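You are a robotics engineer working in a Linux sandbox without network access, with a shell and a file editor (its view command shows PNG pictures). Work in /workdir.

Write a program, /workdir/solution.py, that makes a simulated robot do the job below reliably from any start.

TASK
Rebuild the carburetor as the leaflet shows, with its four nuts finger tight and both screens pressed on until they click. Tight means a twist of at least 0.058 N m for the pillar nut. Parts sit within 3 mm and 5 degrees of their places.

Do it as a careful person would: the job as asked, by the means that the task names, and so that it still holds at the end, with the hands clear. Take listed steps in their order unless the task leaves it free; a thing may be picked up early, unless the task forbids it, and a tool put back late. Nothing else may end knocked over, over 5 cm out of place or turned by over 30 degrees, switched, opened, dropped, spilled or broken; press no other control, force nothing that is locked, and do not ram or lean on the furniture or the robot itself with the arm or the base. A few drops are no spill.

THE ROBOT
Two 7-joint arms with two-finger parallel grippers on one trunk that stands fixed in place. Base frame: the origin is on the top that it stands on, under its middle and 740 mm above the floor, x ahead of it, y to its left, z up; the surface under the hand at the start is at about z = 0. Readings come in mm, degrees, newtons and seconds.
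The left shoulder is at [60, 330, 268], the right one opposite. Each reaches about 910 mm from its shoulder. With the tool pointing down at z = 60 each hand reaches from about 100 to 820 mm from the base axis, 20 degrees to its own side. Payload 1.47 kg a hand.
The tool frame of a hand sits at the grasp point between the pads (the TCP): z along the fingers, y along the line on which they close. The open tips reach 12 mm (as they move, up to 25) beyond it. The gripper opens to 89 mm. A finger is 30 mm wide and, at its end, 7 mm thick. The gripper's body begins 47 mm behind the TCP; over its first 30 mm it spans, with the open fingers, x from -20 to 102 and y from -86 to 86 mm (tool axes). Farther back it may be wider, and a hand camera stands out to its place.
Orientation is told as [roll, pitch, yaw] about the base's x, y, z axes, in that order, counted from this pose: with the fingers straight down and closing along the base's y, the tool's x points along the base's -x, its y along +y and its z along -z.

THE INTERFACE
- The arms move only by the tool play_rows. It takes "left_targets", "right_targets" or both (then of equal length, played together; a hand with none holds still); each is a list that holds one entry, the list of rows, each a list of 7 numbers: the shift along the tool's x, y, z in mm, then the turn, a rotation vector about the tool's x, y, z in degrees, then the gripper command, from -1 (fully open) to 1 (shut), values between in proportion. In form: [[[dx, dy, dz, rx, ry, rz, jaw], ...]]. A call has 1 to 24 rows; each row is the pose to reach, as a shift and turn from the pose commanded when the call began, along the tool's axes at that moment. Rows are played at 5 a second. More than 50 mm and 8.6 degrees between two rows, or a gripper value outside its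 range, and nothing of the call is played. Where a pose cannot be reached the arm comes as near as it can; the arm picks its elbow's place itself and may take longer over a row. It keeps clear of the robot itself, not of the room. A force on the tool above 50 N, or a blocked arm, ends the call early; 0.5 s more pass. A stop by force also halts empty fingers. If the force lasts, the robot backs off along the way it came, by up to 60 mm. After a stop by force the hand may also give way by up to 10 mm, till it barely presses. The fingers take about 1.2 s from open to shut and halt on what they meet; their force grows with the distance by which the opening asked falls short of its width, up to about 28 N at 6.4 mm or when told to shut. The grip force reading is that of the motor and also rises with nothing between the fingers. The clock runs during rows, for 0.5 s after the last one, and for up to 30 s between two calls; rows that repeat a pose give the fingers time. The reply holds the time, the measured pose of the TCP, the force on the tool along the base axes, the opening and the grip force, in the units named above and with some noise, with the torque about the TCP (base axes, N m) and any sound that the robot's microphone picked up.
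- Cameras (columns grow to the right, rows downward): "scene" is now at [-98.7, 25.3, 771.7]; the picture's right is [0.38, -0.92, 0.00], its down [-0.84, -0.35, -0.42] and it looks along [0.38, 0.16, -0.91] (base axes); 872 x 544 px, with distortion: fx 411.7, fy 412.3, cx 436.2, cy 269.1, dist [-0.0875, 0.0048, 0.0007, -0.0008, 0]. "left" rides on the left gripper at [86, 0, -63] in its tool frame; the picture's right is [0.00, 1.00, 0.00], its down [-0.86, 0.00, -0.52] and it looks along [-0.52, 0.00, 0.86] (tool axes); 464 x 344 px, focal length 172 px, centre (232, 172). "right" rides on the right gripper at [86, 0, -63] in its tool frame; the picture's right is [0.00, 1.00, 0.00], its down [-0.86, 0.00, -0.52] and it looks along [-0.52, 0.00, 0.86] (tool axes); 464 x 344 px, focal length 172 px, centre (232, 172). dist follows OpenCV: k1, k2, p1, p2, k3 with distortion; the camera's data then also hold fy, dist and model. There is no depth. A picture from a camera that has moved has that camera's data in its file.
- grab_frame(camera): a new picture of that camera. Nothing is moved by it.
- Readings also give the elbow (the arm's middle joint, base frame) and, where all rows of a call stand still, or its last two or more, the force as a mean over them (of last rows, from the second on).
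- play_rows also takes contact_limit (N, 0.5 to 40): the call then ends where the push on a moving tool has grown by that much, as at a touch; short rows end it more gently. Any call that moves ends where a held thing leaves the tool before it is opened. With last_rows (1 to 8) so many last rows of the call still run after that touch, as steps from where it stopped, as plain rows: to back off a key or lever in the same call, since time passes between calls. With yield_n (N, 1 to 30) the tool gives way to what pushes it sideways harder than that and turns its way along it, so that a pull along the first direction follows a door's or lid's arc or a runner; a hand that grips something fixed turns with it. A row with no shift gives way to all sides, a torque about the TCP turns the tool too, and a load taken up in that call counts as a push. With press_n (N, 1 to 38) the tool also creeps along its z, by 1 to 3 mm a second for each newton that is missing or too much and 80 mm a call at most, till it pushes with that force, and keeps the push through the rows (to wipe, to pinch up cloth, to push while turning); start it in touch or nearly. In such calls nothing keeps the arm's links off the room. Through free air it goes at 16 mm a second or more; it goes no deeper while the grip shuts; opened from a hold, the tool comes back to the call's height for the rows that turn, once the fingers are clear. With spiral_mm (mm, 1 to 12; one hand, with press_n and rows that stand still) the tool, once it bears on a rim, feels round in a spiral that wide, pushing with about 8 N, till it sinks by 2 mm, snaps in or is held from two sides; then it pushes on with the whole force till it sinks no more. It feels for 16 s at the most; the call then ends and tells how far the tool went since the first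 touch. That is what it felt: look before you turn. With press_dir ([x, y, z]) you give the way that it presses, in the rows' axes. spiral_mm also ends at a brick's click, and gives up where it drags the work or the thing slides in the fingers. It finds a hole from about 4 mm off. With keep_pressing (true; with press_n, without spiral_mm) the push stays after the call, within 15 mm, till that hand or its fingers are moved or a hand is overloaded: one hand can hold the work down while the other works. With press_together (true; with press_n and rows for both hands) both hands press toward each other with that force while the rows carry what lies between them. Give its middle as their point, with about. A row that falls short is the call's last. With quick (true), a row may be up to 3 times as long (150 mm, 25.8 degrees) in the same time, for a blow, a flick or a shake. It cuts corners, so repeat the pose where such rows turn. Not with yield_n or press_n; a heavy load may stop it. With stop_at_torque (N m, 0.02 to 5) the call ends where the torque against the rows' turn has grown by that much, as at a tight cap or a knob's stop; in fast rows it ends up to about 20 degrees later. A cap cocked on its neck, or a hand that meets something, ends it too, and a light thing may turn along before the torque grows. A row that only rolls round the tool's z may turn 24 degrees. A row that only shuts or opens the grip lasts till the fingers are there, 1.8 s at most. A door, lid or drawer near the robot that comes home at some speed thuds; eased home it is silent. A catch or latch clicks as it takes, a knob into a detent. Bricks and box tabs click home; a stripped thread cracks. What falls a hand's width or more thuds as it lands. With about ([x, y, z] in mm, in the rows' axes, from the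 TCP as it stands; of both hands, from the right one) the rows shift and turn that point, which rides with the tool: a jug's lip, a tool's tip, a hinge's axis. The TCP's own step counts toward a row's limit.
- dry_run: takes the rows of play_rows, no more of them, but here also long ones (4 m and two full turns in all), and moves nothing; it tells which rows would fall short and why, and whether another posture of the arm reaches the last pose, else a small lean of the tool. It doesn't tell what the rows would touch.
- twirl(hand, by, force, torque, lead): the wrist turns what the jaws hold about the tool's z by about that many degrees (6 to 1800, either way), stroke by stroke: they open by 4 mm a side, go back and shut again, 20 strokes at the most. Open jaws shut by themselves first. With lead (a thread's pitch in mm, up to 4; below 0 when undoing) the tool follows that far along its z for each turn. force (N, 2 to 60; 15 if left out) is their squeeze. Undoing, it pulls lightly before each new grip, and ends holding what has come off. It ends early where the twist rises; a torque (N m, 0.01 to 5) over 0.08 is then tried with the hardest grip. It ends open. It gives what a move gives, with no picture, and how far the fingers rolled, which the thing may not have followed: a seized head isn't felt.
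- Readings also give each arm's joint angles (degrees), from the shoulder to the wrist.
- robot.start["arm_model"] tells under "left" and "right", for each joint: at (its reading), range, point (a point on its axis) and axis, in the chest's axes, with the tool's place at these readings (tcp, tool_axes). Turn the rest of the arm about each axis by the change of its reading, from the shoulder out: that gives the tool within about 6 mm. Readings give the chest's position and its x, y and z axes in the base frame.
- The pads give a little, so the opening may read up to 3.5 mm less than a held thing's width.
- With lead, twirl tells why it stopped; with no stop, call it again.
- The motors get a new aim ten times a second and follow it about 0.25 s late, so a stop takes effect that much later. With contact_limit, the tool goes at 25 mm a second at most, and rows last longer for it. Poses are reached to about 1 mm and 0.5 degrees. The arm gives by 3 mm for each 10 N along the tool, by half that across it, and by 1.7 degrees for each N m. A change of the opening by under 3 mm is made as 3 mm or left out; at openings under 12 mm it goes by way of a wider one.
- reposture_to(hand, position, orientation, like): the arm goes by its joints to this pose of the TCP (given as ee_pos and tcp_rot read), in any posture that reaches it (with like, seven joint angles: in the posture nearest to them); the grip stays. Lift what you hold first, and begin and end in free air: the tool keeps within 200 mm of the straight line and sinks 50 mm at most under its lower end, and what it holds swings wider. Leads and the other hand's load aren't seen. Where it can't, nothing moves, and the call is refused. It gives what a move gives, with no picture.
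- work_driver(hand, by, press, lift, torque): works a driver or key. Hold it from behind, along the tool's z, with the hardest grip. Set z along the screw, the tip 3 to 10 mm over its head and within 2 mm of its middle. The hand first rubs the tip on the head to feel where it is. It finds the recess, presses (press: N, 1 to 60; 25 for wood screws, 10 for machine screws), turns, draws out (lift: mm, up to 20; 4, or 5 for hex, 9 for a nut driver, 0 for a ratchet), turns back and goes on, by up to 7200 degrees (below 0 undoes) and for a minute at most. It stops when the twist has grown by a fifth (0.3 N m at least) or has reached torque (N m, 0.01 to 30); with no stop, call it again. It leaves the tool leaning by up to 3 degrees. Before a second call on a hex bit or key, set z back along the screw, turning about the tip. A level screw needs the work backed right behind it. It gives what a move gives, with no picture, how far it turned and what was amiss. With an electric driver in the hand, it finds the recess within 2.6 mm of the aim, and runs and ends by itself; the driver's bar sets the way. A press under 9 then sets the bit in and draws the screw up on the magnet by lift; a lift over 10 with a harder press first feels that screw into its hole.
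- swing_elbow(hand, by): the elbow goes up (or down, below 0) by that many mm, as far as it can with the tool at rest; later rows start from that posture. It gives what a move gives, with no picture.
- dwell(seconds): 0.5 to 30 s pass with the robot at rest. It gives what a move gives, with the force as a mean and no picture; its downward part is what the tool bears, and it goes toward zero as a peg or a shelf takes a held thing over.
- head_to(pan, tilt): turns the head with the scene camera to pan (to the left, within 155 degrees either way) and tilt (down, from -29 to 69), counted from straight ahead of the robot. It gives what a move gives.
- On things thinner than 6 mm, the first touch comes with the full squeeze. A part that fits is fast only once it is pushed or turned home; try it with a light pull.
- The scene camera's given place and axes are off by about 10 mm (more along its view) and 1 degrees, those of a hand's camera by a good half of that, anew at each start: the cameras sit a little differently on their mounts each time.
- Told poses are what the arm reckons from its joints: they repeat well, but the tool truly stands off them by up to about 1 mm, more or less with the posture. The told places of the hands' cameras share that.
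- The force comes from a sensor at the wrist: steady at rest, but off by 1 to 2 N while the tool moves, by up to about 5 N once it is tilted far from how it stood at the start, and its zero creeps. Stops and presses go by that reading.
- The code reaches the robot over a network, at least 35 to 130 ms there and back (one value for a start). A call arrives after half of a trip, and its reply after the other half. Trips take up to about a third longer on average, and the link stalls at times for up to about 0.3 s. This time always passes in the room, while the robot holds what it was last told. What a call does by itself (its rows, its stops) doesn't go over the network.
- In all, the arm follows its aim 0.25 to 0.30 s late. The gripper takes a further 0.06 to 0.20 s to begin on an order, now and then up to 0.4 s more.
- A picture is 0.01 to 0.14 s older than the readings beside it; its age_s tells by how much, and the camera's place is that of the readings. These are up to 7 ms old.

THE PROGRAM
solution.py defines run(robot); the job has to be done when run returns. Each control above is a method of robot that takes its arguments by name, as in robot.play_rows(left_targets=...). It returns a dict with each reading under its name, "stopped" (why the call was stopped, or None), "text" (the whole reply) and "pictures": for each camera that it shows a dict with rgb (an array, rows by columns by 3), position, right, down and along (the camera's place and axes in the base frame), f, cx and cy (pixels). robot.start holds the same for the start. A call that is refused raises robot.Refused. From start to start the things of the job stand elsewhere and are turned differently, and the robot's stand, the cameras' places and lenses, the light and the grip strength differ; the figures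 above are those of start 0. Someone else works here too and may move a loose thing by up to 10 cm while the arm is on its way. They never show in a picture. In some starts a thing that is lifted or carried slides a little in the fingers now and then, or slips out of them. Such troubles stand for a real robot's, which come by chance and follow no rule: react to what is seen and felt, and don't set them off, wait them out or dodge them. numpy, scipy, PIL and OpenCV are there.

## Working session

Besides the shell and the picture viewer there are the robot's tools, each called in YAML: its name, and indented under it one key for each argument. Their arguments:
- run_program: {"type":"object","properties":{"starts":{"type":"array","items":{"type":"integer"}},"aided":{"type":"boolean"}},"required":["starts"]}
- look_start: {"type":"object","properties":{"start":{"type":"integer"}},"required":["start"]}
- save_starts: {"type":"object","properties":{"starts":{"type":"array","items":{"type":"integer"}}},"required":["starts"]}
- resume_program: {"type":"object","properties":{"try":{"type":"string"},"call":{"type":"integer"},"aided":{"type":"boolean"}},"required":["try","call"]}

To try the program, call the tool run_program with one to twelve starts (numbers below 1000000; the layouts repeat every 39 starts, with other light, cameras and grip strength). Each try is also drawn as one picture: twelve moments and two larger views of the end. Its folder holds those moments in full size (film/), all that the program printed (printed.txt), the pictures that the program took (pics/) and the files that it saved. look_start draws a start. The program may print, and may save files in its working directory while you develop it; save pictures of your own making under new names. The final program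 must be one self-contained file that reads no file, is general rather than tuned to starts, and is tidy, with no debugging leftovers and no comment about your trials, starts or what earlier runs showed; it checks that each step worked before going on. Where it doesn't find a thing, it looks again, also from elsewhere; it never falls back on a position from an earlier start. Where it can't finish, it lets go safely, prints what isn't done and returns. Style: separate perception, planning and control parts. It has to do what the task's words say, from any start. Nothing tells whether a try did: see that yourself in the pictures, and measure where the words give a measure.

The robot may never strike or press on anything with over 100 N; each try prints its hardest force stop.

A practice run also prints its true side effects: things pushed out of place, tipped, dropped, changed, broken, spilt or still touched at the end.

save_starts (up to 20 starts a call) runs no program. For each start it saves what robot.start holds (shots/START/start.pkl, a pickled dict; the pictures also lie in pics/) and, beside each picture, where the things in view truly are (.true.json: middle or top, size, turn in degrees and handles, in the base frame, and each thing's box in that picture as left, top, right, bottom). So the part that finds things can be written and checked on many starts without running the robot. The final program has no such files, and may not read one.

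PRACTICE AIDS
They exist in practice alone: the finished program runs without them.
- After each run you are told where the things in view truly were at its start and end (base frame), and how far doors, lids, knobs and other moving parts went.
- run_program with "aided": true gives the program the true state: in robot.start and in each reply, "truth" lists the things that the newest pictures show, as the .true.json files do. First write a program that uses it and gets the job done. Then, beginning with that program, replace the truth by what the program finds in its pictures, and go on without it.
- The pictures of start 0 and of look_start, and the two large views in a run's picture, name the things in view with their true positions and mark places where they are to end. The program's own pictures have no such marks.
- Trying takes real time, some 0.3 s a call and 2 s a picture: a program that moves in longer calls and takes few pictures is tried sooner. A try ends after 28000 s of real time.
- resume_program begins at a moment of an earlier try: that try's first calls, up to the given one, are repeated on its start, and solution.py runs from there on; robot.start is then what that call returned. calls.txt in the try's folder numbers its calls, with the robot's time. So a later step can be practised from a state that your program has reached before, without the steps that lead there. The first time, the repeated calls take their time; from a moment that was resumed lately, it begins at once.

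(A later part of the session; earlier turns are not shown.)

run_program:
  starts: [4,12,7,15]
  aided: true

```text
start 4: the program ran to its end; ended at 429 s after 235 calls; force stops 0; side effects: none; picture: runs/019_start4/film.png
truly, at the start (base frame, mm): choke tube middle [182.0, 100.0, 13.0], turned 1.0 degrees; choke tube middle [210.0, -162.0, 13.0], turned 136.0 degrees; booster venturi middle [111.0, 36.0, 12.0], turned 149.0 degrees; booster venturi middle [506.0, -262.0, 12.0], turned -79.0 degrees; emulsion tube middle [458.0, -54.0, 28.0], turned -83.0 degrees; emulsion tube middle [464.0, -100.0, 28.0], turned -74.0 degrees; idle jet middle [310.0, -96.0, 14.0], turned -57.0 degrees; idle jet middle [436.0, -313.0, 14.0], turned -175.0 degrees; fuel float middle [322.0, -248.0, 17.0], turned 28.0 degrees; pump spring middle [277.0, -132.0, 10.0], turned -139.0 degrees; pump plunger middle [479.0, -334.0, 18.0], turned -97.0 degrees; carburetor cover middle [295.0, 224.0, 17.0], turned 91.0 degrees; air trumpet middle [572.0, 331.0, 18.0], turned 176.0 degrees; air trumpet middle [385.0, 422.0, 18.0], turned 39.0 degrees; pillar nut middle [184.0, 362.0, 25.0], turned -11.0 degrees; pillar nut middle [176.0, 293.0, 25.0], turned -13.0 degrees
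truly, at the end (base frame, mm): choke tube middle [163.0, 62.0, 13.0], turned -4.0 degrees; choke tube middle [210.0, -162.0, 13.0], turned 136.0 degrees; booster venturi middle [111.0, 36.0, 12.0], turned 149.0 degrees; booster venturi middle [506.0, -266.0, 12.0], turned -79.0 degrees; emulsion tube middle [458.0, -54.0, 28.0], turned -83.0 degrees; emulsion tube middle [382.0, -225.0, 5.0], turned -117.0 degrees; idle jet middle [311.0, -246.0, 4.0], turned 29.0 degrees; idle jet middle [452.0, -287.0, 4.0], turned -174.0 degrees; fuel float middle [124.0, -73.0, 17.0], turned 49.0 degrees; pump spring middle [243.0, -169.0, 8.0], turned -150.0 degrees; pump plunger middle [403.0, -375.0, 7.0], turned -164.0 degrees; carburetor cover middle [295.0, 224.0, 17.0], turned 91.0 degrees; air trumpet middle [572.0, 331.0, 18.0], turned 176.0 degrees; air trumpet middle [389.0, 432.0, 25.0], turned 163.0 degrees; pillar nut middle [184.0, 362.0, 25.0], turned -11.0 degrees; pillar nut middle [176.0, 293.0, 25.0], turned -13.0 degrees

start 12: the program ran to its end; ended at 436 s after 242 calls; force stops 0; side effects: none; picture: runs/019_start12/film.png
truly, at the start (base frame, mm): choke tube middle [433.0, 150.0, 13.0], turned 0.0 degrees; choke tube middle [258.0, 38.0, 13.0], turned -37.0 degrees; booster venturi middle [463.0, 351.0, 12.0], turned 167.0 degrees; booster venturi middle [426.0, -131.0, 12.0], turned -165.0 degrees; emulsion tube middle [476.0, 88.0, 28.0], turned -85.0 degrees; emulsion tube middle [481.0, 42.0, 28.0], turned -76.0 degrees; idle jet middle [399.0, 73.0, 14.0], turned -51.0 degrees; fuel float middle [374.0, -17.0, 17.0], turned 30.0 degrees; pump spring middle [170.0, -74.0, 10.0], turned -55.0 degrees; pump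 plunger middle [252.0, -89.0, 18.0], turned -175.0 degrees; carburetor cover middle [268.0, 425.0, 17.0], turned -1.0 degrees; air trumpet middle [142.0, 230.0, 18.0], turned 173.0 degrees; air trumpet middle [464.0, 571.0, 18.0], turned -5.0 degrees; pillar nut middle [558.0, 485.0, 25.0], turned -42.0 degrees; pillar nut middle [382.0, 508.0, 25.0], turned 107.0 degrees; pillar nut middle [421.0, 203.0, 25.0], turned 71.0 degrees
truly, at the end (base frame, mm): choke tube middle [433.0, 150.0, 13.0], turned 0.0 degrees; choke tube middle [234.0, -15.0, 13.0], turned -41.0 degrees; booster venturi middle [463.0, 351.0, 12.0], turned 167.0 degrees; booster venturi middle [449.0, -8.0, 12.0], turned -171.0 degrees; emulsion tube middle [476.0, 88.0, 28.0], turned -84.0 degrees; emulsion tube middle [426.0, -72.0, 24.0], turned -75.0 degrees; idle jet middle [417.0, 388.0, 4.0], turned 69.0 degrees; idle jet middle [379.0, 31.0, 4.0], turned -64.0 degrees; fuel float middle [343.0, -74.0, 14.0], turned 53.0 degrees; pump spring middle [51.0, -35.0, 8.0], turned 88.0 degrees; pump plunger middle [282.0, -180.0, 7.0], turned -143.0 degrees; carburetor cover middle [268.0, 425.0, 17.0], turned -1.0 degrees; air trumpet middle [142.0, 230.0, 18.0], turned 173.0 degrees; air trumpet middle [492.0, 594.0, 18.0], turned 11.0 degrees; pillar nut middle [397.0, 627.0, 25.0], turned 3.0 degrees; pillar nut middle [373.0, 554.0, 25.0], turned 113.0 degrees
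ValueError: attempt to get argmax of an empty sequence

start 7: the program ran to its end; ended at 465 s after 243 calls; force stops 0; side effects: none; picture: runs/019_start7/film.png
truly, at the start (base frame, mm): choke tube middle [137.0, 23.0, 13.0], turned 144.0 degrees; choke tube middle [316.0, -141.0, 13.0], turned 122.0 degrees; booster venturi middle [283.0, -315.0, 12.0], turned -40.0 degrees; booster venturi middle [150.0, -58.0, 12.0], turned 171.0 degrees; emulsion tube middle [409.0, -190.0, 28.0], turned -86.0 degrees; emulsion tube middle [413.0, -236.0, 28.0], turned -77.0 degrees; idle jet middle [180.0, -114.0, 14.0], turned 166.0 degrees; idle jet middle [466.0, -169.0, 14.0], turned 131.0 degrees; fuel float middle [136.0, -174.0, 17.0], turned 59.0 degrees; pump spring middle [500.0, -293.0, 10.0], turned -110.0 degrees; pump plunger middle [350.0, -245.0, 18.0], turned -37.0 degrees; carburetor cover middle [195.0, 164.0, 17.0], turned 53.0 degrees; air trumpet middle [244.0, 353.0, 18.0], turned -89.0 degrees; air trumpet middle [373.0, 367.0, 18.0], turned 167.0 degrees; pillar nut middle [327.0, 154.0, 25.0], turned 87.0 degrees; pillar nut middle [496.0, 267.0, 25.0], turned 105.0 degrees
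truly, at the end (base frame, mm): choke tube middle [95.0, 82.0, 13.0], turned 140.0 degrees; choke tube middle [316.0, -141.0, 13.0], turned 122.0 degrees; booster venturi middle [466.0, 342.0, 19.0], turned -49.0 degrees; booster venturi middle [150.0, -58.0, 12.0], turned 171.0 degrees; emulsion tube middle [327.0, -227.0, 24.0], turned -117.0 degrees; emulsion tube middle [413.0, -236.0, 28.0], turned -77.0 degrees; idle jet middle [430.0, 147.0, 4.0], turned 130.0 degrees; idle jet middle [355.0, -351.0, 4.0], turned -177.0 degrees; fuel float middle [136.0, -174.0, 17.0], turned 59.0 degrees; pump spring middle [362.0, -378.0, 8.0], turned -86.0 degrees; pump plunger middle [387.0, -326.0, 7.0], turned 10.0 degrees; carburetor cover middle [195.0, 164.0, 17.0], turned 53.0 degrees; air trumpet middle [242.0, 354.0, 18.0], turned -90.0 degrees; air trumpet middle [373.0, 367.0, 18.0], turned 167.0 degrees; pillar nut middle [328.0, 161.0, 25.0], turned 71.0 degrees; pillar nut middle [496.0, 267.0, 25.0], turned 105.0 degrees

start 15: the program ran to its end; ended at 402 s after 223 calls; force stops 0; side effects: none; picture: runs/019_start15/film.png
truly, at the start (base frame, mm): choke tube middle [485.0, 432.0, 13.0], turned -73.0 degrees; choke tube middle [206.0, 108.0, 13.0], turned 111.0 degrees; booster venturi middle [161.0, 391.0, 12.0], turned 20.0 degrees; booster venturi middle [429.0, 77.0, 12.0], turned -19.0 degrees; emulsion tube middle [480.0, 339.0, 28.0], turned -83.0 degrees; emulsion tube middle [486.0, 293.0, 28.0], turned -74.0 degrees; idle jet middle [433.0, 278.0, 14.0], turned 20.0 degrees; idle jet middle [418.0, 360.0, 14.0], turned 107.0 degrees; fuel float middle [322.0, 288.0, 17.0], turned 84.0 degrees; pump spring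 middle [264.0, 288.0, 10.0], turned -148.0 degrees; pump plunger middle [433.0, 442.0, 18.0], turned 155.0 degrees; carburetor cover middle [138.0, 615.0, 17.0], turned 117.0 degrees; air trumpet middle [327.0, 607.0, 18.0], turned 170.0 degrees; air trumpet middle [630.0, 738.0, 18.0], turned 107.0 degrees; pillar nut middle [486.0, 743.0, 25.0], turned -117.0 degrees; pillar nut middle [523.0, 557.0, 25.0], turned 90.0 degrees
truly, at the end (base frame, mm): choke tube middle [485.0, 432.0, 13.0], turned -73.0 degrees; choke tube middle [145.0, 124.0, 13.0], turned 116.0 degrees; booster venturi middle [302.0, 43.0, 12.0], turned -45.0 degrees; emulsion tube middle [480.0, 339.0, 28.0], turned -83.0 degrees; emulsion tube middle [451.0, 275.0, 5.0], turned 50.0 degrees; idle jet middle [464.0, 98.0, 4.0], turned 22.0 degrees; idle jet middle [418.0, 360.0, 14.0], turned 107.0 degrees; fuel float middle [365.0, 848.0, 14.0], turned 117.0 degrees; pump spring middle [365.0, 103.0, 8.0], turned -134.0 degrees; pump plunger middle [258.0, 741.0, 7.0], turned -171.0 degrees; carburetor cover middle [138.0, 615.0, 17.0], turned 117.0 degrees; air trumpet middle [175.0, 893.0, 18.0], turned 173.0 degrees; air trumpet middle [630.0, 738.0, 18.0], turned 107.0 degrees; pillar nut middle [486.0, 743.0, 25.0], turned -117.0 degrees; pillar nut middle [523.0, 557.0, 25.0], turned 90.0 degrees; pillar nut middle [375.0, 714.0, 25.0], turned 113.0 degrees
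```

```bash
cd /workdir/runs; for d in 019*; do echo == $d; grep -v " seen\|gripped\|dry run\|PLAN\|dropped" $d/notes.txt | cut -c1-700 | tail -12; done
```

```text
== 019_start12
[234 425s] lying [(('idle jet', (379.0, 31.0, 4.0)), 89), (('fuel float', (343.0, -74.0, 14.0)), 90), (('pump spring', (51.0, -35.0, 8.0)), 90), (('idle jet', (417.0, 388.0, 4.0)), 89)]
[242 436s] CRASH Traceback (most recent call last):
  File "solution.py", line 1927, in run
    _run(_Spy(robot))
    ~~~~^^^^^^^^^^^^^
  File "solution.py", line 1814, in run
    tours = plan_survey(room, [a.chain for a in sorted(crew.hands, key=lambda a: a is not crew.working)], lens, np.array([t["centre"]], float), 3.3, 92)
  File "solution.py", line 1072, in plan_survey
    k = worth.argmax()
ValueError: attempt to get argmax of an empty sequence

[242 436s] real 535.27 cpu 57.06 wall 04:43:33
== 019_start15
[12 27s] calibrated left 5 0.95 [304.38 425.33] -0.18 23
[58 89s] found 22
[121 229s] SETBACK the choke tube isn't where it was
[203 363s] lying [(('emulsion tube', (451.0, 275.0, 5.0)), 89), (('idle jet', (464.0, 98.0, 4.0)), 89), (('fuel float', (365.0, 848.0, 14.0)), 90), (('pump spring', (365.0, 103.0, 8.0)), 90), (('pump plunger', (258.0, 741.0, 7.0)), 96)]
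[223 402s] real 476.34 cpu 49.87 wall 04:42:37
== 019_start4
[11 24s] calibrated left 5 0.94 [306.04  25.51] 0.24 12
[47 83s] calibrated right 5 0.95 [305.5   25.04] -0.06 11
[69 112s] found 22
[136 255s] SETBACK the booster venturi slipped out of the fingers
[213 387s] lying [(('emulsion tube', (382.0, -225.0, 5.0)), 89), (('idle jet', (311.0, -246.0, 4.0)), 89), (('idle jet', (452.0, -287.0, 4.0)), 89), (('pump spring', (243.0, -169.0, 8.0)), 90), (('air trumpet', (389.0, 432.0, 25.0)), 91)]
[235 429s] real 526.11 cpu 55.25 wall 04:43:26
== 019_start7
[11 24s] calibrated left 5 0.95 [255.01 -25.19] -0.12 9
[40 75s] calibrated right 5 0.95 [254.66 -24.78] -0.11 12
[64 113s] found 20
[220 427s] lying [(('booster venturi', (466.0, 342.0, 19.0)), 90), (('idle jet', (430.0, 147.0, 4.0)), 89), (('idle jet', (355.0, -351.0, 4.0)), 89), (('pump spring', (362.0, -378.0, 8.0)), 90), (('pump plunger', (387.0, -326.0, 7.0)), 96)]
[243 465s] real 576.72 cpu 58.05 wall 04:44:17
```

```bash
cd /workdir; ls dev; wc -l dev/p*.py; cat dev/build.sh
```

```text
base0.py
build.sh
det.py
dv.py
evdet.py
evplan.py
fake.py
geo.py
hooks.py
ik.py
kin0.py
old
p0_head.py
p1_shape.py
p2_hand.py
p3_view.py
p4_plan.py
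p5_arm.py
p6_job.py
stock.pkl
sub.py
  129 dev/p0_head.py
  236 dev/p1_shape.py
   38 dev/p2_hand.py
  405 dev/p3_view.py
  458 dev/p4_plan.py
  153 dev/p5_arm.py
  344 dev/p6_job.py
 1763 total
#!/bin/bash
# build.sh dev [extra.py] | final
cd /workdir/dev
if [ "$1" = final ]; then cat p[0-9]_*.py | python3 strip_notes.py > ../solution.py; else cat p[0-9]_*.py $2 hooks.py > ../solution.py; fi
python3 -m py_compile ../solution.py && wc -l ../solution.py; rm -rf ../__pycache__
```

```bash
cd /workdir/dev; cat p0_head.py p1_shape.py p2_hand.py
```

```text
"""Rebuilds the carburetor: finds the body and its parts, then fits them in the leaflet's order.

Lengths are in mm and angles in degrees. A pose is a 4 x 4 matrix in the robot's base frame.
"""
from dataclasses import dataclass
from functools import lru_cache

import cv2
import numpy as np
from scipy.spatial.transform import Rotation

# ======================================================================================
# Geometry
# ======================================================================================

UP = np.array([0.0, 0.0, 1.0])


def unit(v):
    return v / np.maximum(np.linalg.norm(v, axis=-1, keepdims=True), 1e-12)


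def wrap(angle, period=360):
    return (angle + period / 2) % period - period / 2


def pose_of(position=(0, 0, 0), axes=np.eye(3)):
    pose = np.eye(4)
    pose[:3, :3], pose[:3, 3] = axes, position
    return pose


def shift(x=0.0, y=0.0, z=0.0):
    return pose_of((x, y, z))


def turn(x=0.0, y=0.0, z=0.0):
    """The turn by a rotation vector."""
    return pose_of(axes=Rotation.from_rotvec([x, y, z], degrees=True).as_matrix())


def inverse(pose):
    return pose_of(-pose[:3, :3].T @ pose[:3, 3], pose[:3, :3].T)


def carry(pose, points):
    """Points given in a pose's frame, or in each of a stack of poses, told in the outer frame."""
    moved = np.asarray(points, float) @ np.swapaxes(pose[..., :3, :3], -1, -2)
    return moved + (pose[:3, 3] if pose.ndim == 2 else pose[:, None, :3, 3])


def nudged(pose, step):
    """The pose shifted by step[:3] and turned about its own origin by step[3:], in the outer axes."""
    return pose_of(pose[:3, 3] + step[:3], turn(*step[3:6])[:3, :3] @ pose[:3, :3])


def raised(pose, by):
    return shift(z=by) @ pose


def between(a, b, share):
    """The pose that lies that share of the way from a to b."""
    return nudged(a, share * np.r_[b[:3, 3] - a[:3, 3], rotation_vector(b @ inverse(a))])


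def rotation_vector(pose):
    return Rotation.from_matrix(pose[:3, :3]).as_rotvec(degrees=True)


def heading(pose):
    return np.degrees(np.arctan2(pose[1, 0], pose[0, 0]))


def lean(pose):
    """The angle between a pose's z and the vertical, either way up."""
    return np.degrees(np.arccos(min(1.0, abs(pose[2, 2]))))


def apart(a, b):
    """The level distance between two poses."""
    return float(np.linalg.norm(a[:2, 3] - b[:2, 3]))


class Box:
    """A solid between two corners."""

    def __init__(self, low, high):
        self.low, self.high = np.minimum(low, high), np.maximum(low, high)
        self.middle, self.half = (self.low + self.high) / 2, (self.high - self.low) / 2
        self.span = np.linalg.norm(np.abs(self.middle) + self.half)

    def skin(self, pitch):
        """Points spread over the box's faces."""
        ticks = [np.linspace(-1, 1, int(np.ceil(2 * half / pitch)) + 1) for half in self.half]
        grid = np.stack(np.meshgrid(*ticks), -1).reshape(-1, 3)
        return self.middle + self.half * grid[np.abs(grid).max(1) == 1]

    def distance(self, points):
        d = np.abs(points - self.middle) - self.half
        return np.linalg.norm(np.maximum(d, 0), axis=-1) + np.minimum(d.max(-1), 0)

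    def blocks(self, eye, points):
        """Which points the box hides from the eye."""
        way = points - eye
        way = np.where(np.abs(way) < 1e-9, 1e-9, way)
        a, b = (self.low - eye) / way, (self.high - eye) / way
        enter, leave = np.minimum(a, b).max(-1), np.maximum(a, b).min(-1)
        return (enter < leave) & (enter < 1) & (leave > 0)


class Drum:
    """An upright cylinder, cone or tube."""

    def __init__(self, radius, foot, top, bore=0.0, top_radius=None, at=(0, 0)):
        self.radius, self.foot, self.top, self.bore, self.at = radius, foot, top, bore, np.array(at, float)
        self.top_radius = radius if top_radius is None else top_radius
        widest = max(radius, self.top_radius)
        self.low, self.high = np.r_[self.at - widest, foot], np.r_[self.at + widest, top]
        self.span = np.hypot(np.hypot(*at) + widest, max(abs(foot), abs(top)))

    def distance(self, points):
        r, z = np.linalg.norm(points[..., :2] - self.at, axis=-1), points[..., 2]
        side = r - np.interp(z, (self.foot, self.top), (self.radius, self.top_radius))
        if self.bore:
            side = np.maximum(side, self.bore - r)
        end = np.maximum(self.foot - z, z - self.top)
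        return np.hypot(np.maximum(side, 0), np.maximum(end, 0)) + np.minimum(np.maximum(side, end), 0)


# ======================================================================================
# What the things look like
# ======================================================================================

DARK_INSIDE, DARK_OUTSIDE, EITHER = 1, -1, 0


def ring(radius, z, at=(0, 0), shade=EITHER, skip=0.0):
    """Edge samples round a level circle: rows of point, tangent and the side that is darker."""
    a = np.linspace(0, 2 * np.pi, int(np.clip(radius * 3, 16, 48)), endpoint=False) + 0.05
    a = a[np.abs(np.sin(a)) >= skip]
    o = np.zeros_like(a)
    return np.c_[at[0] + radius * np.cos(a), at[1] + radius * np.sin(a), o + z, -np.sin(a), np.cos(a), o, o + shade]


def line(start, end, shade=EITHER, pitch=3.0):
    start, way = np.array(start, float), np.subtract(end, start)
    count = max(2, round(np.linalg.norm(way) / pitch))
    points = start + way * ((np.arange(count) + 0.5) / count)[:, None]
    return np.c_[points, np.tile([*unit(way), shade], (count, 1))]


def frame(x0, x1, y0, y1, z, corner=0.0, shade=EITHER, pitch=3.0):
    """Edge samples along a level rectangle, without its rounded corners."""
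    c = corner
    sides = [((x0 + c, y0), (x1 - c, y0)), ((x1, y0 + c), (x1, y1 - c)),
             ((x1 - c, y1), (x0 + c, y1)), ((x0, y1 - c), (x0, y0 + c))]
    return np.vstack([line((*a, z), (*b, z), shade, pitch) for a, b in sides])


class Shape:
    """The solids that make up a thing, and the edges that a camera can see on it."""

    def __init__(self, solids, edges=(np.zeros((0, 7)),), walls=()):
        self.solids, self.edges, self.walls = solids, np.vstack(edges), [(*wall, 0, 0)[:6] for wall in walls]
        self.span = max(solid.span for solid in solids)
        self.bounds = Box(np.min([solid.low for solid in solids], 0), np.max([solid.high for solid in solids], 0))
        self.radius = self.bounds.half[:2].max() * (1.25 if self.bounds.half[:2].min() > 60 else 1)

    def distance(self, points):
        return np.min([solid.distance(points) for solid in self.solids], axis=0)

    def fallen(self):
        """The same thing with the edges that show when it lies on its side or stands on its head."""
        drums = [solid for solid in self.solids if isinstance(solid, Drum)]
        ends = [ring(r, z, d.at) for d in drums for r, z in ((d.radius, d.foot), (d.top_radius, d.top))]
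        walls = [(d.radius, d.foot + 0.5, d.top - 0.5, EITHER, *d.at) for d in drums if d.radius == d.top_radius]
        return Shape(self.solids, [self.edges * [1, 1, 1, 1, 1, 1, 0], *ends], walls)

    def resting(self, tilt, roll=0):
        """The pose in which the thing rests, tipped over that far, with its middle over the origin."""
        pose = turn(y=tilt) @ turn(z=roll) @ shift(*-self.bounds.middle)
        return raised(pose, -carry(pose, self.edges[:, :3])[:, 2].min())

    def seen_from(self, eye):
        """The fixed edges and the flanks of round walls that the thing itself doesn't hide."""
        edges = [self.edges]
        for radius, foot, top, shade, x, y in self.walls:
            spread = np.arccos(min(1.0, radius / max(np.hypot(eye[0] - x, eye[1] - y), 1e-6)))
            for side in (1, -1):
                a = np.arctan2(eye[1] - y, eye[0] - x) + side * spread
                ends = [(x + radius * np.cos(a), y + radius * np.sin(a), z) for z in (foot, top)]
                edges.append(line(*ends[::side], shade, 2.0))
        edges = np.vstack(edges)
        steps = np.geomspace(0.8, 70, 20)[:, None, None]
        rays = edges[:, :3] + steps * unit(eye - edges[:, :3])
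        return edges[self.distance(rays).min(0) > -0.25]


# The body's frame lies on its top face between the barrels, with x toward the float chamber.
DECK = 118.0
BARRELS = [(0, 45), (0, -45)]
MAIN_WELLS = [(17, 10.5), (17, -10.5)]
IDLE_WELLS = [(-14, 10.5), (-14, -10.5)]
PUMP_WELL = (72, -45)
CHAMBER = (70.2, 23)
STUDS = [(42, 45), (42, -45), (-42, 45), (-42, -45)]
BARE_DECK = [(38, 0, 0), (-35, 0, 0), (38, 20, 0), (-35, 20, 0), (45, -20, 0)]
STUD_TOP = 16.0
COVER_THICK = 6.0
FLANGE_THICK = 5.0


def body_shape():
    edges = [frame(-52, 92, -74, 74, 0, 13, pitch=5), frame(54.4, 86, -11.8, 57.8, 0, 2, DARK_INSIDE),
             ring(8.4, -1, PUMP_WELL, DARK_INSIDE)]
    edges += [ring(19.2, -1, at, DARK_INSIDE, skip=0.35) for at in BARRELS]
    edges += [ring(5.6, -1, at, DARK_INSIDE) for at in MAIN_WELLS]
    edges += [ring(4.7, -1, at, DARK_INSIDE) for at in IDLE_WELLS]
    return Shape([Drum(3.5, 0, STUD_TOP, at=at) for at in STUDS], edges)


def choke_shape():
    return Shape([Drum(18.3, 0, 26, 16.5)],
                 [ring(18.3, 25.5, shade=DARK_INSIDE), ring(18.3, 0.6, shade=DARK_INSIDE)],
                 [(18.3, 1, 25, DARK_INSIDE)])


def booster_shape():
    edges = [ring(15.6, 24, shade=DARK_INSIDE, skip=0.2), ring(18.3, 23, skip=0.3), ring(18.3, 0.7),
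             ring(7.3, 23, shade=DARK_OUTSIDE, skip=0.35), ring(5.6, 23, shade=DARK_INSIDE)]
    for s in (1, -1):
        edges.append(line((s * 22.8, -3.5, 24), (s * 22.8, 3.5, 24), pitch=1.4))
        for t in (1, -1):
            edges.append(line((s * 19, t * 4, 24), (s * 22.5, t * 4, 24), pitch=1.2))
            edges.append(line((s * 8.5, t * 1.6, 22), (s * 14.5, t * 1.6, 22), pitch=2.0))
    return Shape([Drum(18.3, 0, 23.5, 15.8), Drum(7.2, 4, 22.5, 5.7)], edges, [(18.3, 1, 22, EITHER)])


def emulsion_shape():
    return Shape([Drum(5, 34, 48), Drum(3.5, 6, 35), Drum(5, 0, 6)], [ring(5, 47.6)],
                 [(5, 35, 47, EITHER), (3.5, 21, 31, EITHER)])


def jet_shape():
    return Shape([Drum(4, 15, 28), Drum(2.7, 6, 16), Drum(4, 0, 6)], [ring(4.05, 27.5)], [(4.05, 17, 27, EITHER)])


def float_shape():
    return Shape([Box((-32, -13, 1), (32, 13, 28))],
                 [frame(-19.8, 19.8, -4.1, 4.1, 30, 0.7, DARK_OUTSIDE, 2),
                  frame(-32, 32, -13, 13, 28, 4, DARK_INSIDE, 4), frame(-32, 32, -13, 13, 1.2, 4, DARK_INSIDE, 4)])


def spring_shape():
    return Shape([Drum(7.3, 0, 19.3)], [ring(7.5, 19.4), ring(5.2, 19.4, shade=DARK_INSIDE), ring(7.5, 0.8)],
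                 [(7.5, 1, 19, EITHER)])


def plunger_shape():
    return Shape([Drum(5.3, 26, 36), Drum(3.8, 0, 30), Drum(7.9, 0, 12)],
                 [ring(5.3, 35.3), ring(7.9, 12), ring(7.9, 0.8)],
                 [(5.3, 27, 35, EITHER), (3.9, 14, 24, EITHER), (7.9, 1, 11, EITHER)])


def cover_shape():
    t = COVER_THICK
    edges = [frame(-52, 92, -74, 74, t, 13, pitch=6), ring(6.5, t, PUMP_WELL, DARK_INSIDE),
             ring(4.9, 24, (10, 0), DARK_INSIDE)]
    edges += [ring(18.2, t, at) for at in BARRELS] + [ring(3.5, t, at, DARK_INSIDE) for at in STUDS]
    return Shape([Box((-52, -74, 0), (92, 74, t)), Box((-6, -11, 0), (46, 11, 24)),
                  Box((56, -10, 0), (84, 56, 14)), Drum(7, 0, 33, at=CHAMBER)], edges)


def trumpet_shape():
    t, edges = FLANGE_THICK, [ring(24.6, 35.3)]
    for s in (1, -1):
        ear = ring(8.5, t, (s * 42, 0))
        edges += [ring(3.2, t, (s * 42, 0)), ear[s * ear[:, 0] > 44]]
        edges += [line((s * 10, k * 22.6, t), (s * 44.5, k * 8.1, t)) for k in (1, -1)]
    return Shape([Drum(20, 0, 22), Drum(20, 22, 35.5, top_radius=24.5), Box((-50, -8, 0), (50, 8, t)),
                  Box((-28, -17, 0), (28, 17, t))], edges)


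def nut_shape():
    corners = [(6.9 * np.cos(a), 6.9 * np.sin(a)) for a in np.radians(np.arange(0, 361, 60))]
    edges = [ring(7.5, 1.5)] + [line((*a, 46), (*b, 46), pitch=1.6) for a, b in zip(corners, corners[1:])]
    edges += [line((*a, 5), (*a, 44), pitch=4) for a in corners[:6]]
    return Shape([Drum(6.2, 0, 46), Drum(5, 46, 49, top_radius=2), Drum(7.4, 0, 1.5)], edges)


def screen_shape():
    return Shape([Drum(28, 0, 12), Drum(23, 12, 15), Drum(22, 15, 21, top_radius=8)],
                 [ring(28, 12, shade=DARK_INSIDE), ring(28, 0.4, shade=DARK_INSIDE), ring(23.1, 15.5, shade=DARK_OUTSIDE)])


def jet_block_shape():
    holes = [ring(5.4, 21.5, (x, 0), DARK_INSIDE) for x in (-69, -23, 23, 69)]
    return Shape([Box((-88, -18.5, 0), (88, 18.5, 21.5))], [frame(-88, 88, -18.5, 18.5, 21.5, 2, pitch=5), *holes])


def nut_block_shape():
    holes = [ring(8.9, 15.5, (x, y), DARK_INSIDE) for x in (-24, 24) for y in (-24, 24)]
    return Shape([Box((-43, -43, 0), (43, 43, 15.5))], [frame(-43, 43, -43, 43, 15.5, 2, pitch=5), *holes])


@dataclass(frozen=True, eq=False)
class Kind:
    """A sort of thing on the bench."""
    name: str
    shape: Shape
    count: int
    level: float         # the height at which its clearest edges lie
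    period: int = 0      # the turn after which it looks the same; 0 if it is round
    stands_at: float = 0.0
    metal: str = ""      # brass or steel, where the colour helps to tell a small thing
    falls: tuple = ()    # the other ways in which it can come to rest, each a tilt and a roll


ON_SIDE, ON_HEAD = (90, 0), (180, 0)
CHOKE = Kind("choke tube", choke_shape(), 2, 25.5, falls=(ON_SIDE,))
BOOSTER = Kind("booster venturi", booster_shape(), 2, 23.5, 180, falls=((90, 40), (90, -40), ON_HEAD))
EMULSION = Kind("emulsion tube", emulsion_shape(), 2, 47.6, stands_at=4.0, metal="brass", falls=(ON_SIDE,))
JET = Kind("idle jet", jet_shape(), 2, 27.5, metal="steel", falls=(ON_SIDE,))
FLOAT = Kind("float", float_shape(), 1, 29.0, 180, falls=((90, 90), ON_HEAD))
SPRING = Kind("pump spring", spring_shape(), 1, 19.2, metal="steel", falls=(ON_SIDE,))
PLUNGER = Kind("pump plunger", plunger_shape(), 1, 35.3, metal="brass", falls=((96, 0),))
COVER = Kind("cover", cover_shape(), 1, COVER_THICK, 360)
TRUMPET = Kind("trumpet", trumpet_shape(), 2, 35.3, 180)
NUT = Kind("pillar nut", nut_shape(), 4, 46.0, 60, metal="steel", falls=((91.5, 30),))
SCREEN = Kind("screen", screen_shape(), 2, 12.0)
JET_BLOCK = Kind("jet block", jet_block_shape(), 1, 21.5, 180)
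NUT_BLOCK = Kind("nut block", nut_block_shape(), 1, 15.5, 90)
LARGE_KINDS = [COVER, JET_BLOCK, NUT_BLOCK, TRUMPET, SCREEN, FLOAT, BOOSTER, CHOKE]
SMALL_KINDS = [NUT, EMULSION, SPRING, PLUNGER, JET]


@dataclass(eq=False)
class Thing:
    shape: Shape
    pose: np.ndarray
    kind: Kind = None

    @property
    def upright(self):
        return self.pose[2, 2] > 0.9

    @property
    def middle(self):
        return carry(self.pose, self.shape.bounds.middle)

    def distance(self, points):
        return self.shape.distance(carry(inverse(self.pose), points))


BODY = body_shape()
BODY_BLOCK = Shape([Box((-52, -74, -DECK), (92, 74, 0)), Box((-52, -87, -DECK), (92, 87, 20 - DECK)),
                    Box((-30, -95, -DECK), (45, -70, -55))] + BODY.solids)

# The leaflet's frame lies at the middle of its lower edge and leans back with it.
LEAFLET_LEAN = turn(y=30)
LEAFLET = Shape([Box((0.5, -210, 0), (8, 210, 311))],
                [line((0, -210, 0), (0, 210, 0), pitch=8), line((0, 210, 0), (0, 210, 130), pitch=5),
                 line((0, -210, 130), (0, -210, 0), pitch=5)])


# The hand: its camera's nominal place, and how far the fingertips reach beyond the TCP.
CAMERA_MOUNT = pose_of((86, 0, -63), np.array([[0, 1, 0], [-0.8567, 0, -0.5158], [-0.5158, 0, 0.8567]]).T)
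HAND_DOWN = turn(y=180)
FULL_GAP = 88.8


def tip_reach(gap):
    return float(np.interp(gap, (0, 22, 44, 56, 67, 78, FULL_GAP), (24.6, 25.2, 24.1, 22.4, 19.7, 16.3, 12.0)))


def finger_boxes(gap):
    """The fingers and their links in the tool frame."""
    tip, inner = tip_reach(gap), gap / 2
    return [box for side in (1, -1) for box in (
        Box((-15.5, side * (inner - 0.3), tip - 11), (15.5, side * (inner + 8), tip + 0.5)),
        Box((-15.5, side * (inner - 0.3), tip - 44), (15.5, side * (inner + 14), tip - 9)),
        Box((-17, side * (inner + 2), -75), (17, side * (inner + 24), tip - 40)))]


@lru_cache(maxsize=32)
def hand_skin(gap):
    """Points all over the hand and its camera in the tool frame, closest at the fingertips."""
    housing = [Box((-26, -54, -90), (28, 54, -45)), Box((-41, -54, -150), (41, 54, -90)),
               Box((-56, -20, -115), (-26, 20, -78)), Box((62, -20, -94), (106, 20, -46)),
               Box((30, -12, -125), (82, 12, -86))]
    pitches = [4, 7, 12] * 2 + [13] * len(housing)
    y, z = np.interp(gap, (8, 44, FULL_GAP), (59, 74, 89)), np.interp(gap, (8, 44, FULL_GAP), (-43, -52, -66))
    knuckle = [(gap / 2 + 15, tip_reach(gap) - 36), (y - 8, z + 11), (y, z + 4), (y, z - 10), (54, -90)]
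    links = [line((x, side * a[0], a[1]), (x, side * b[0], b[1]), pitch=6)[:, :3]
             for a, b in zip(knuckle, knuckle[1:]) for x in (-16, -5, 5, 16) for side in (1, -1)]
    return np.vstack(links + [box.skin(pitch) for box, pitch in zip(finger_boxes(gap) + housing, pitches)])


def hand_at(x, y, z, yaw):
    """The tool pointing down, with its camera on the side of that heading."""
    return shift(x, y, z) @ turn(z=yaw + 180) @ HAND_DOWN
```

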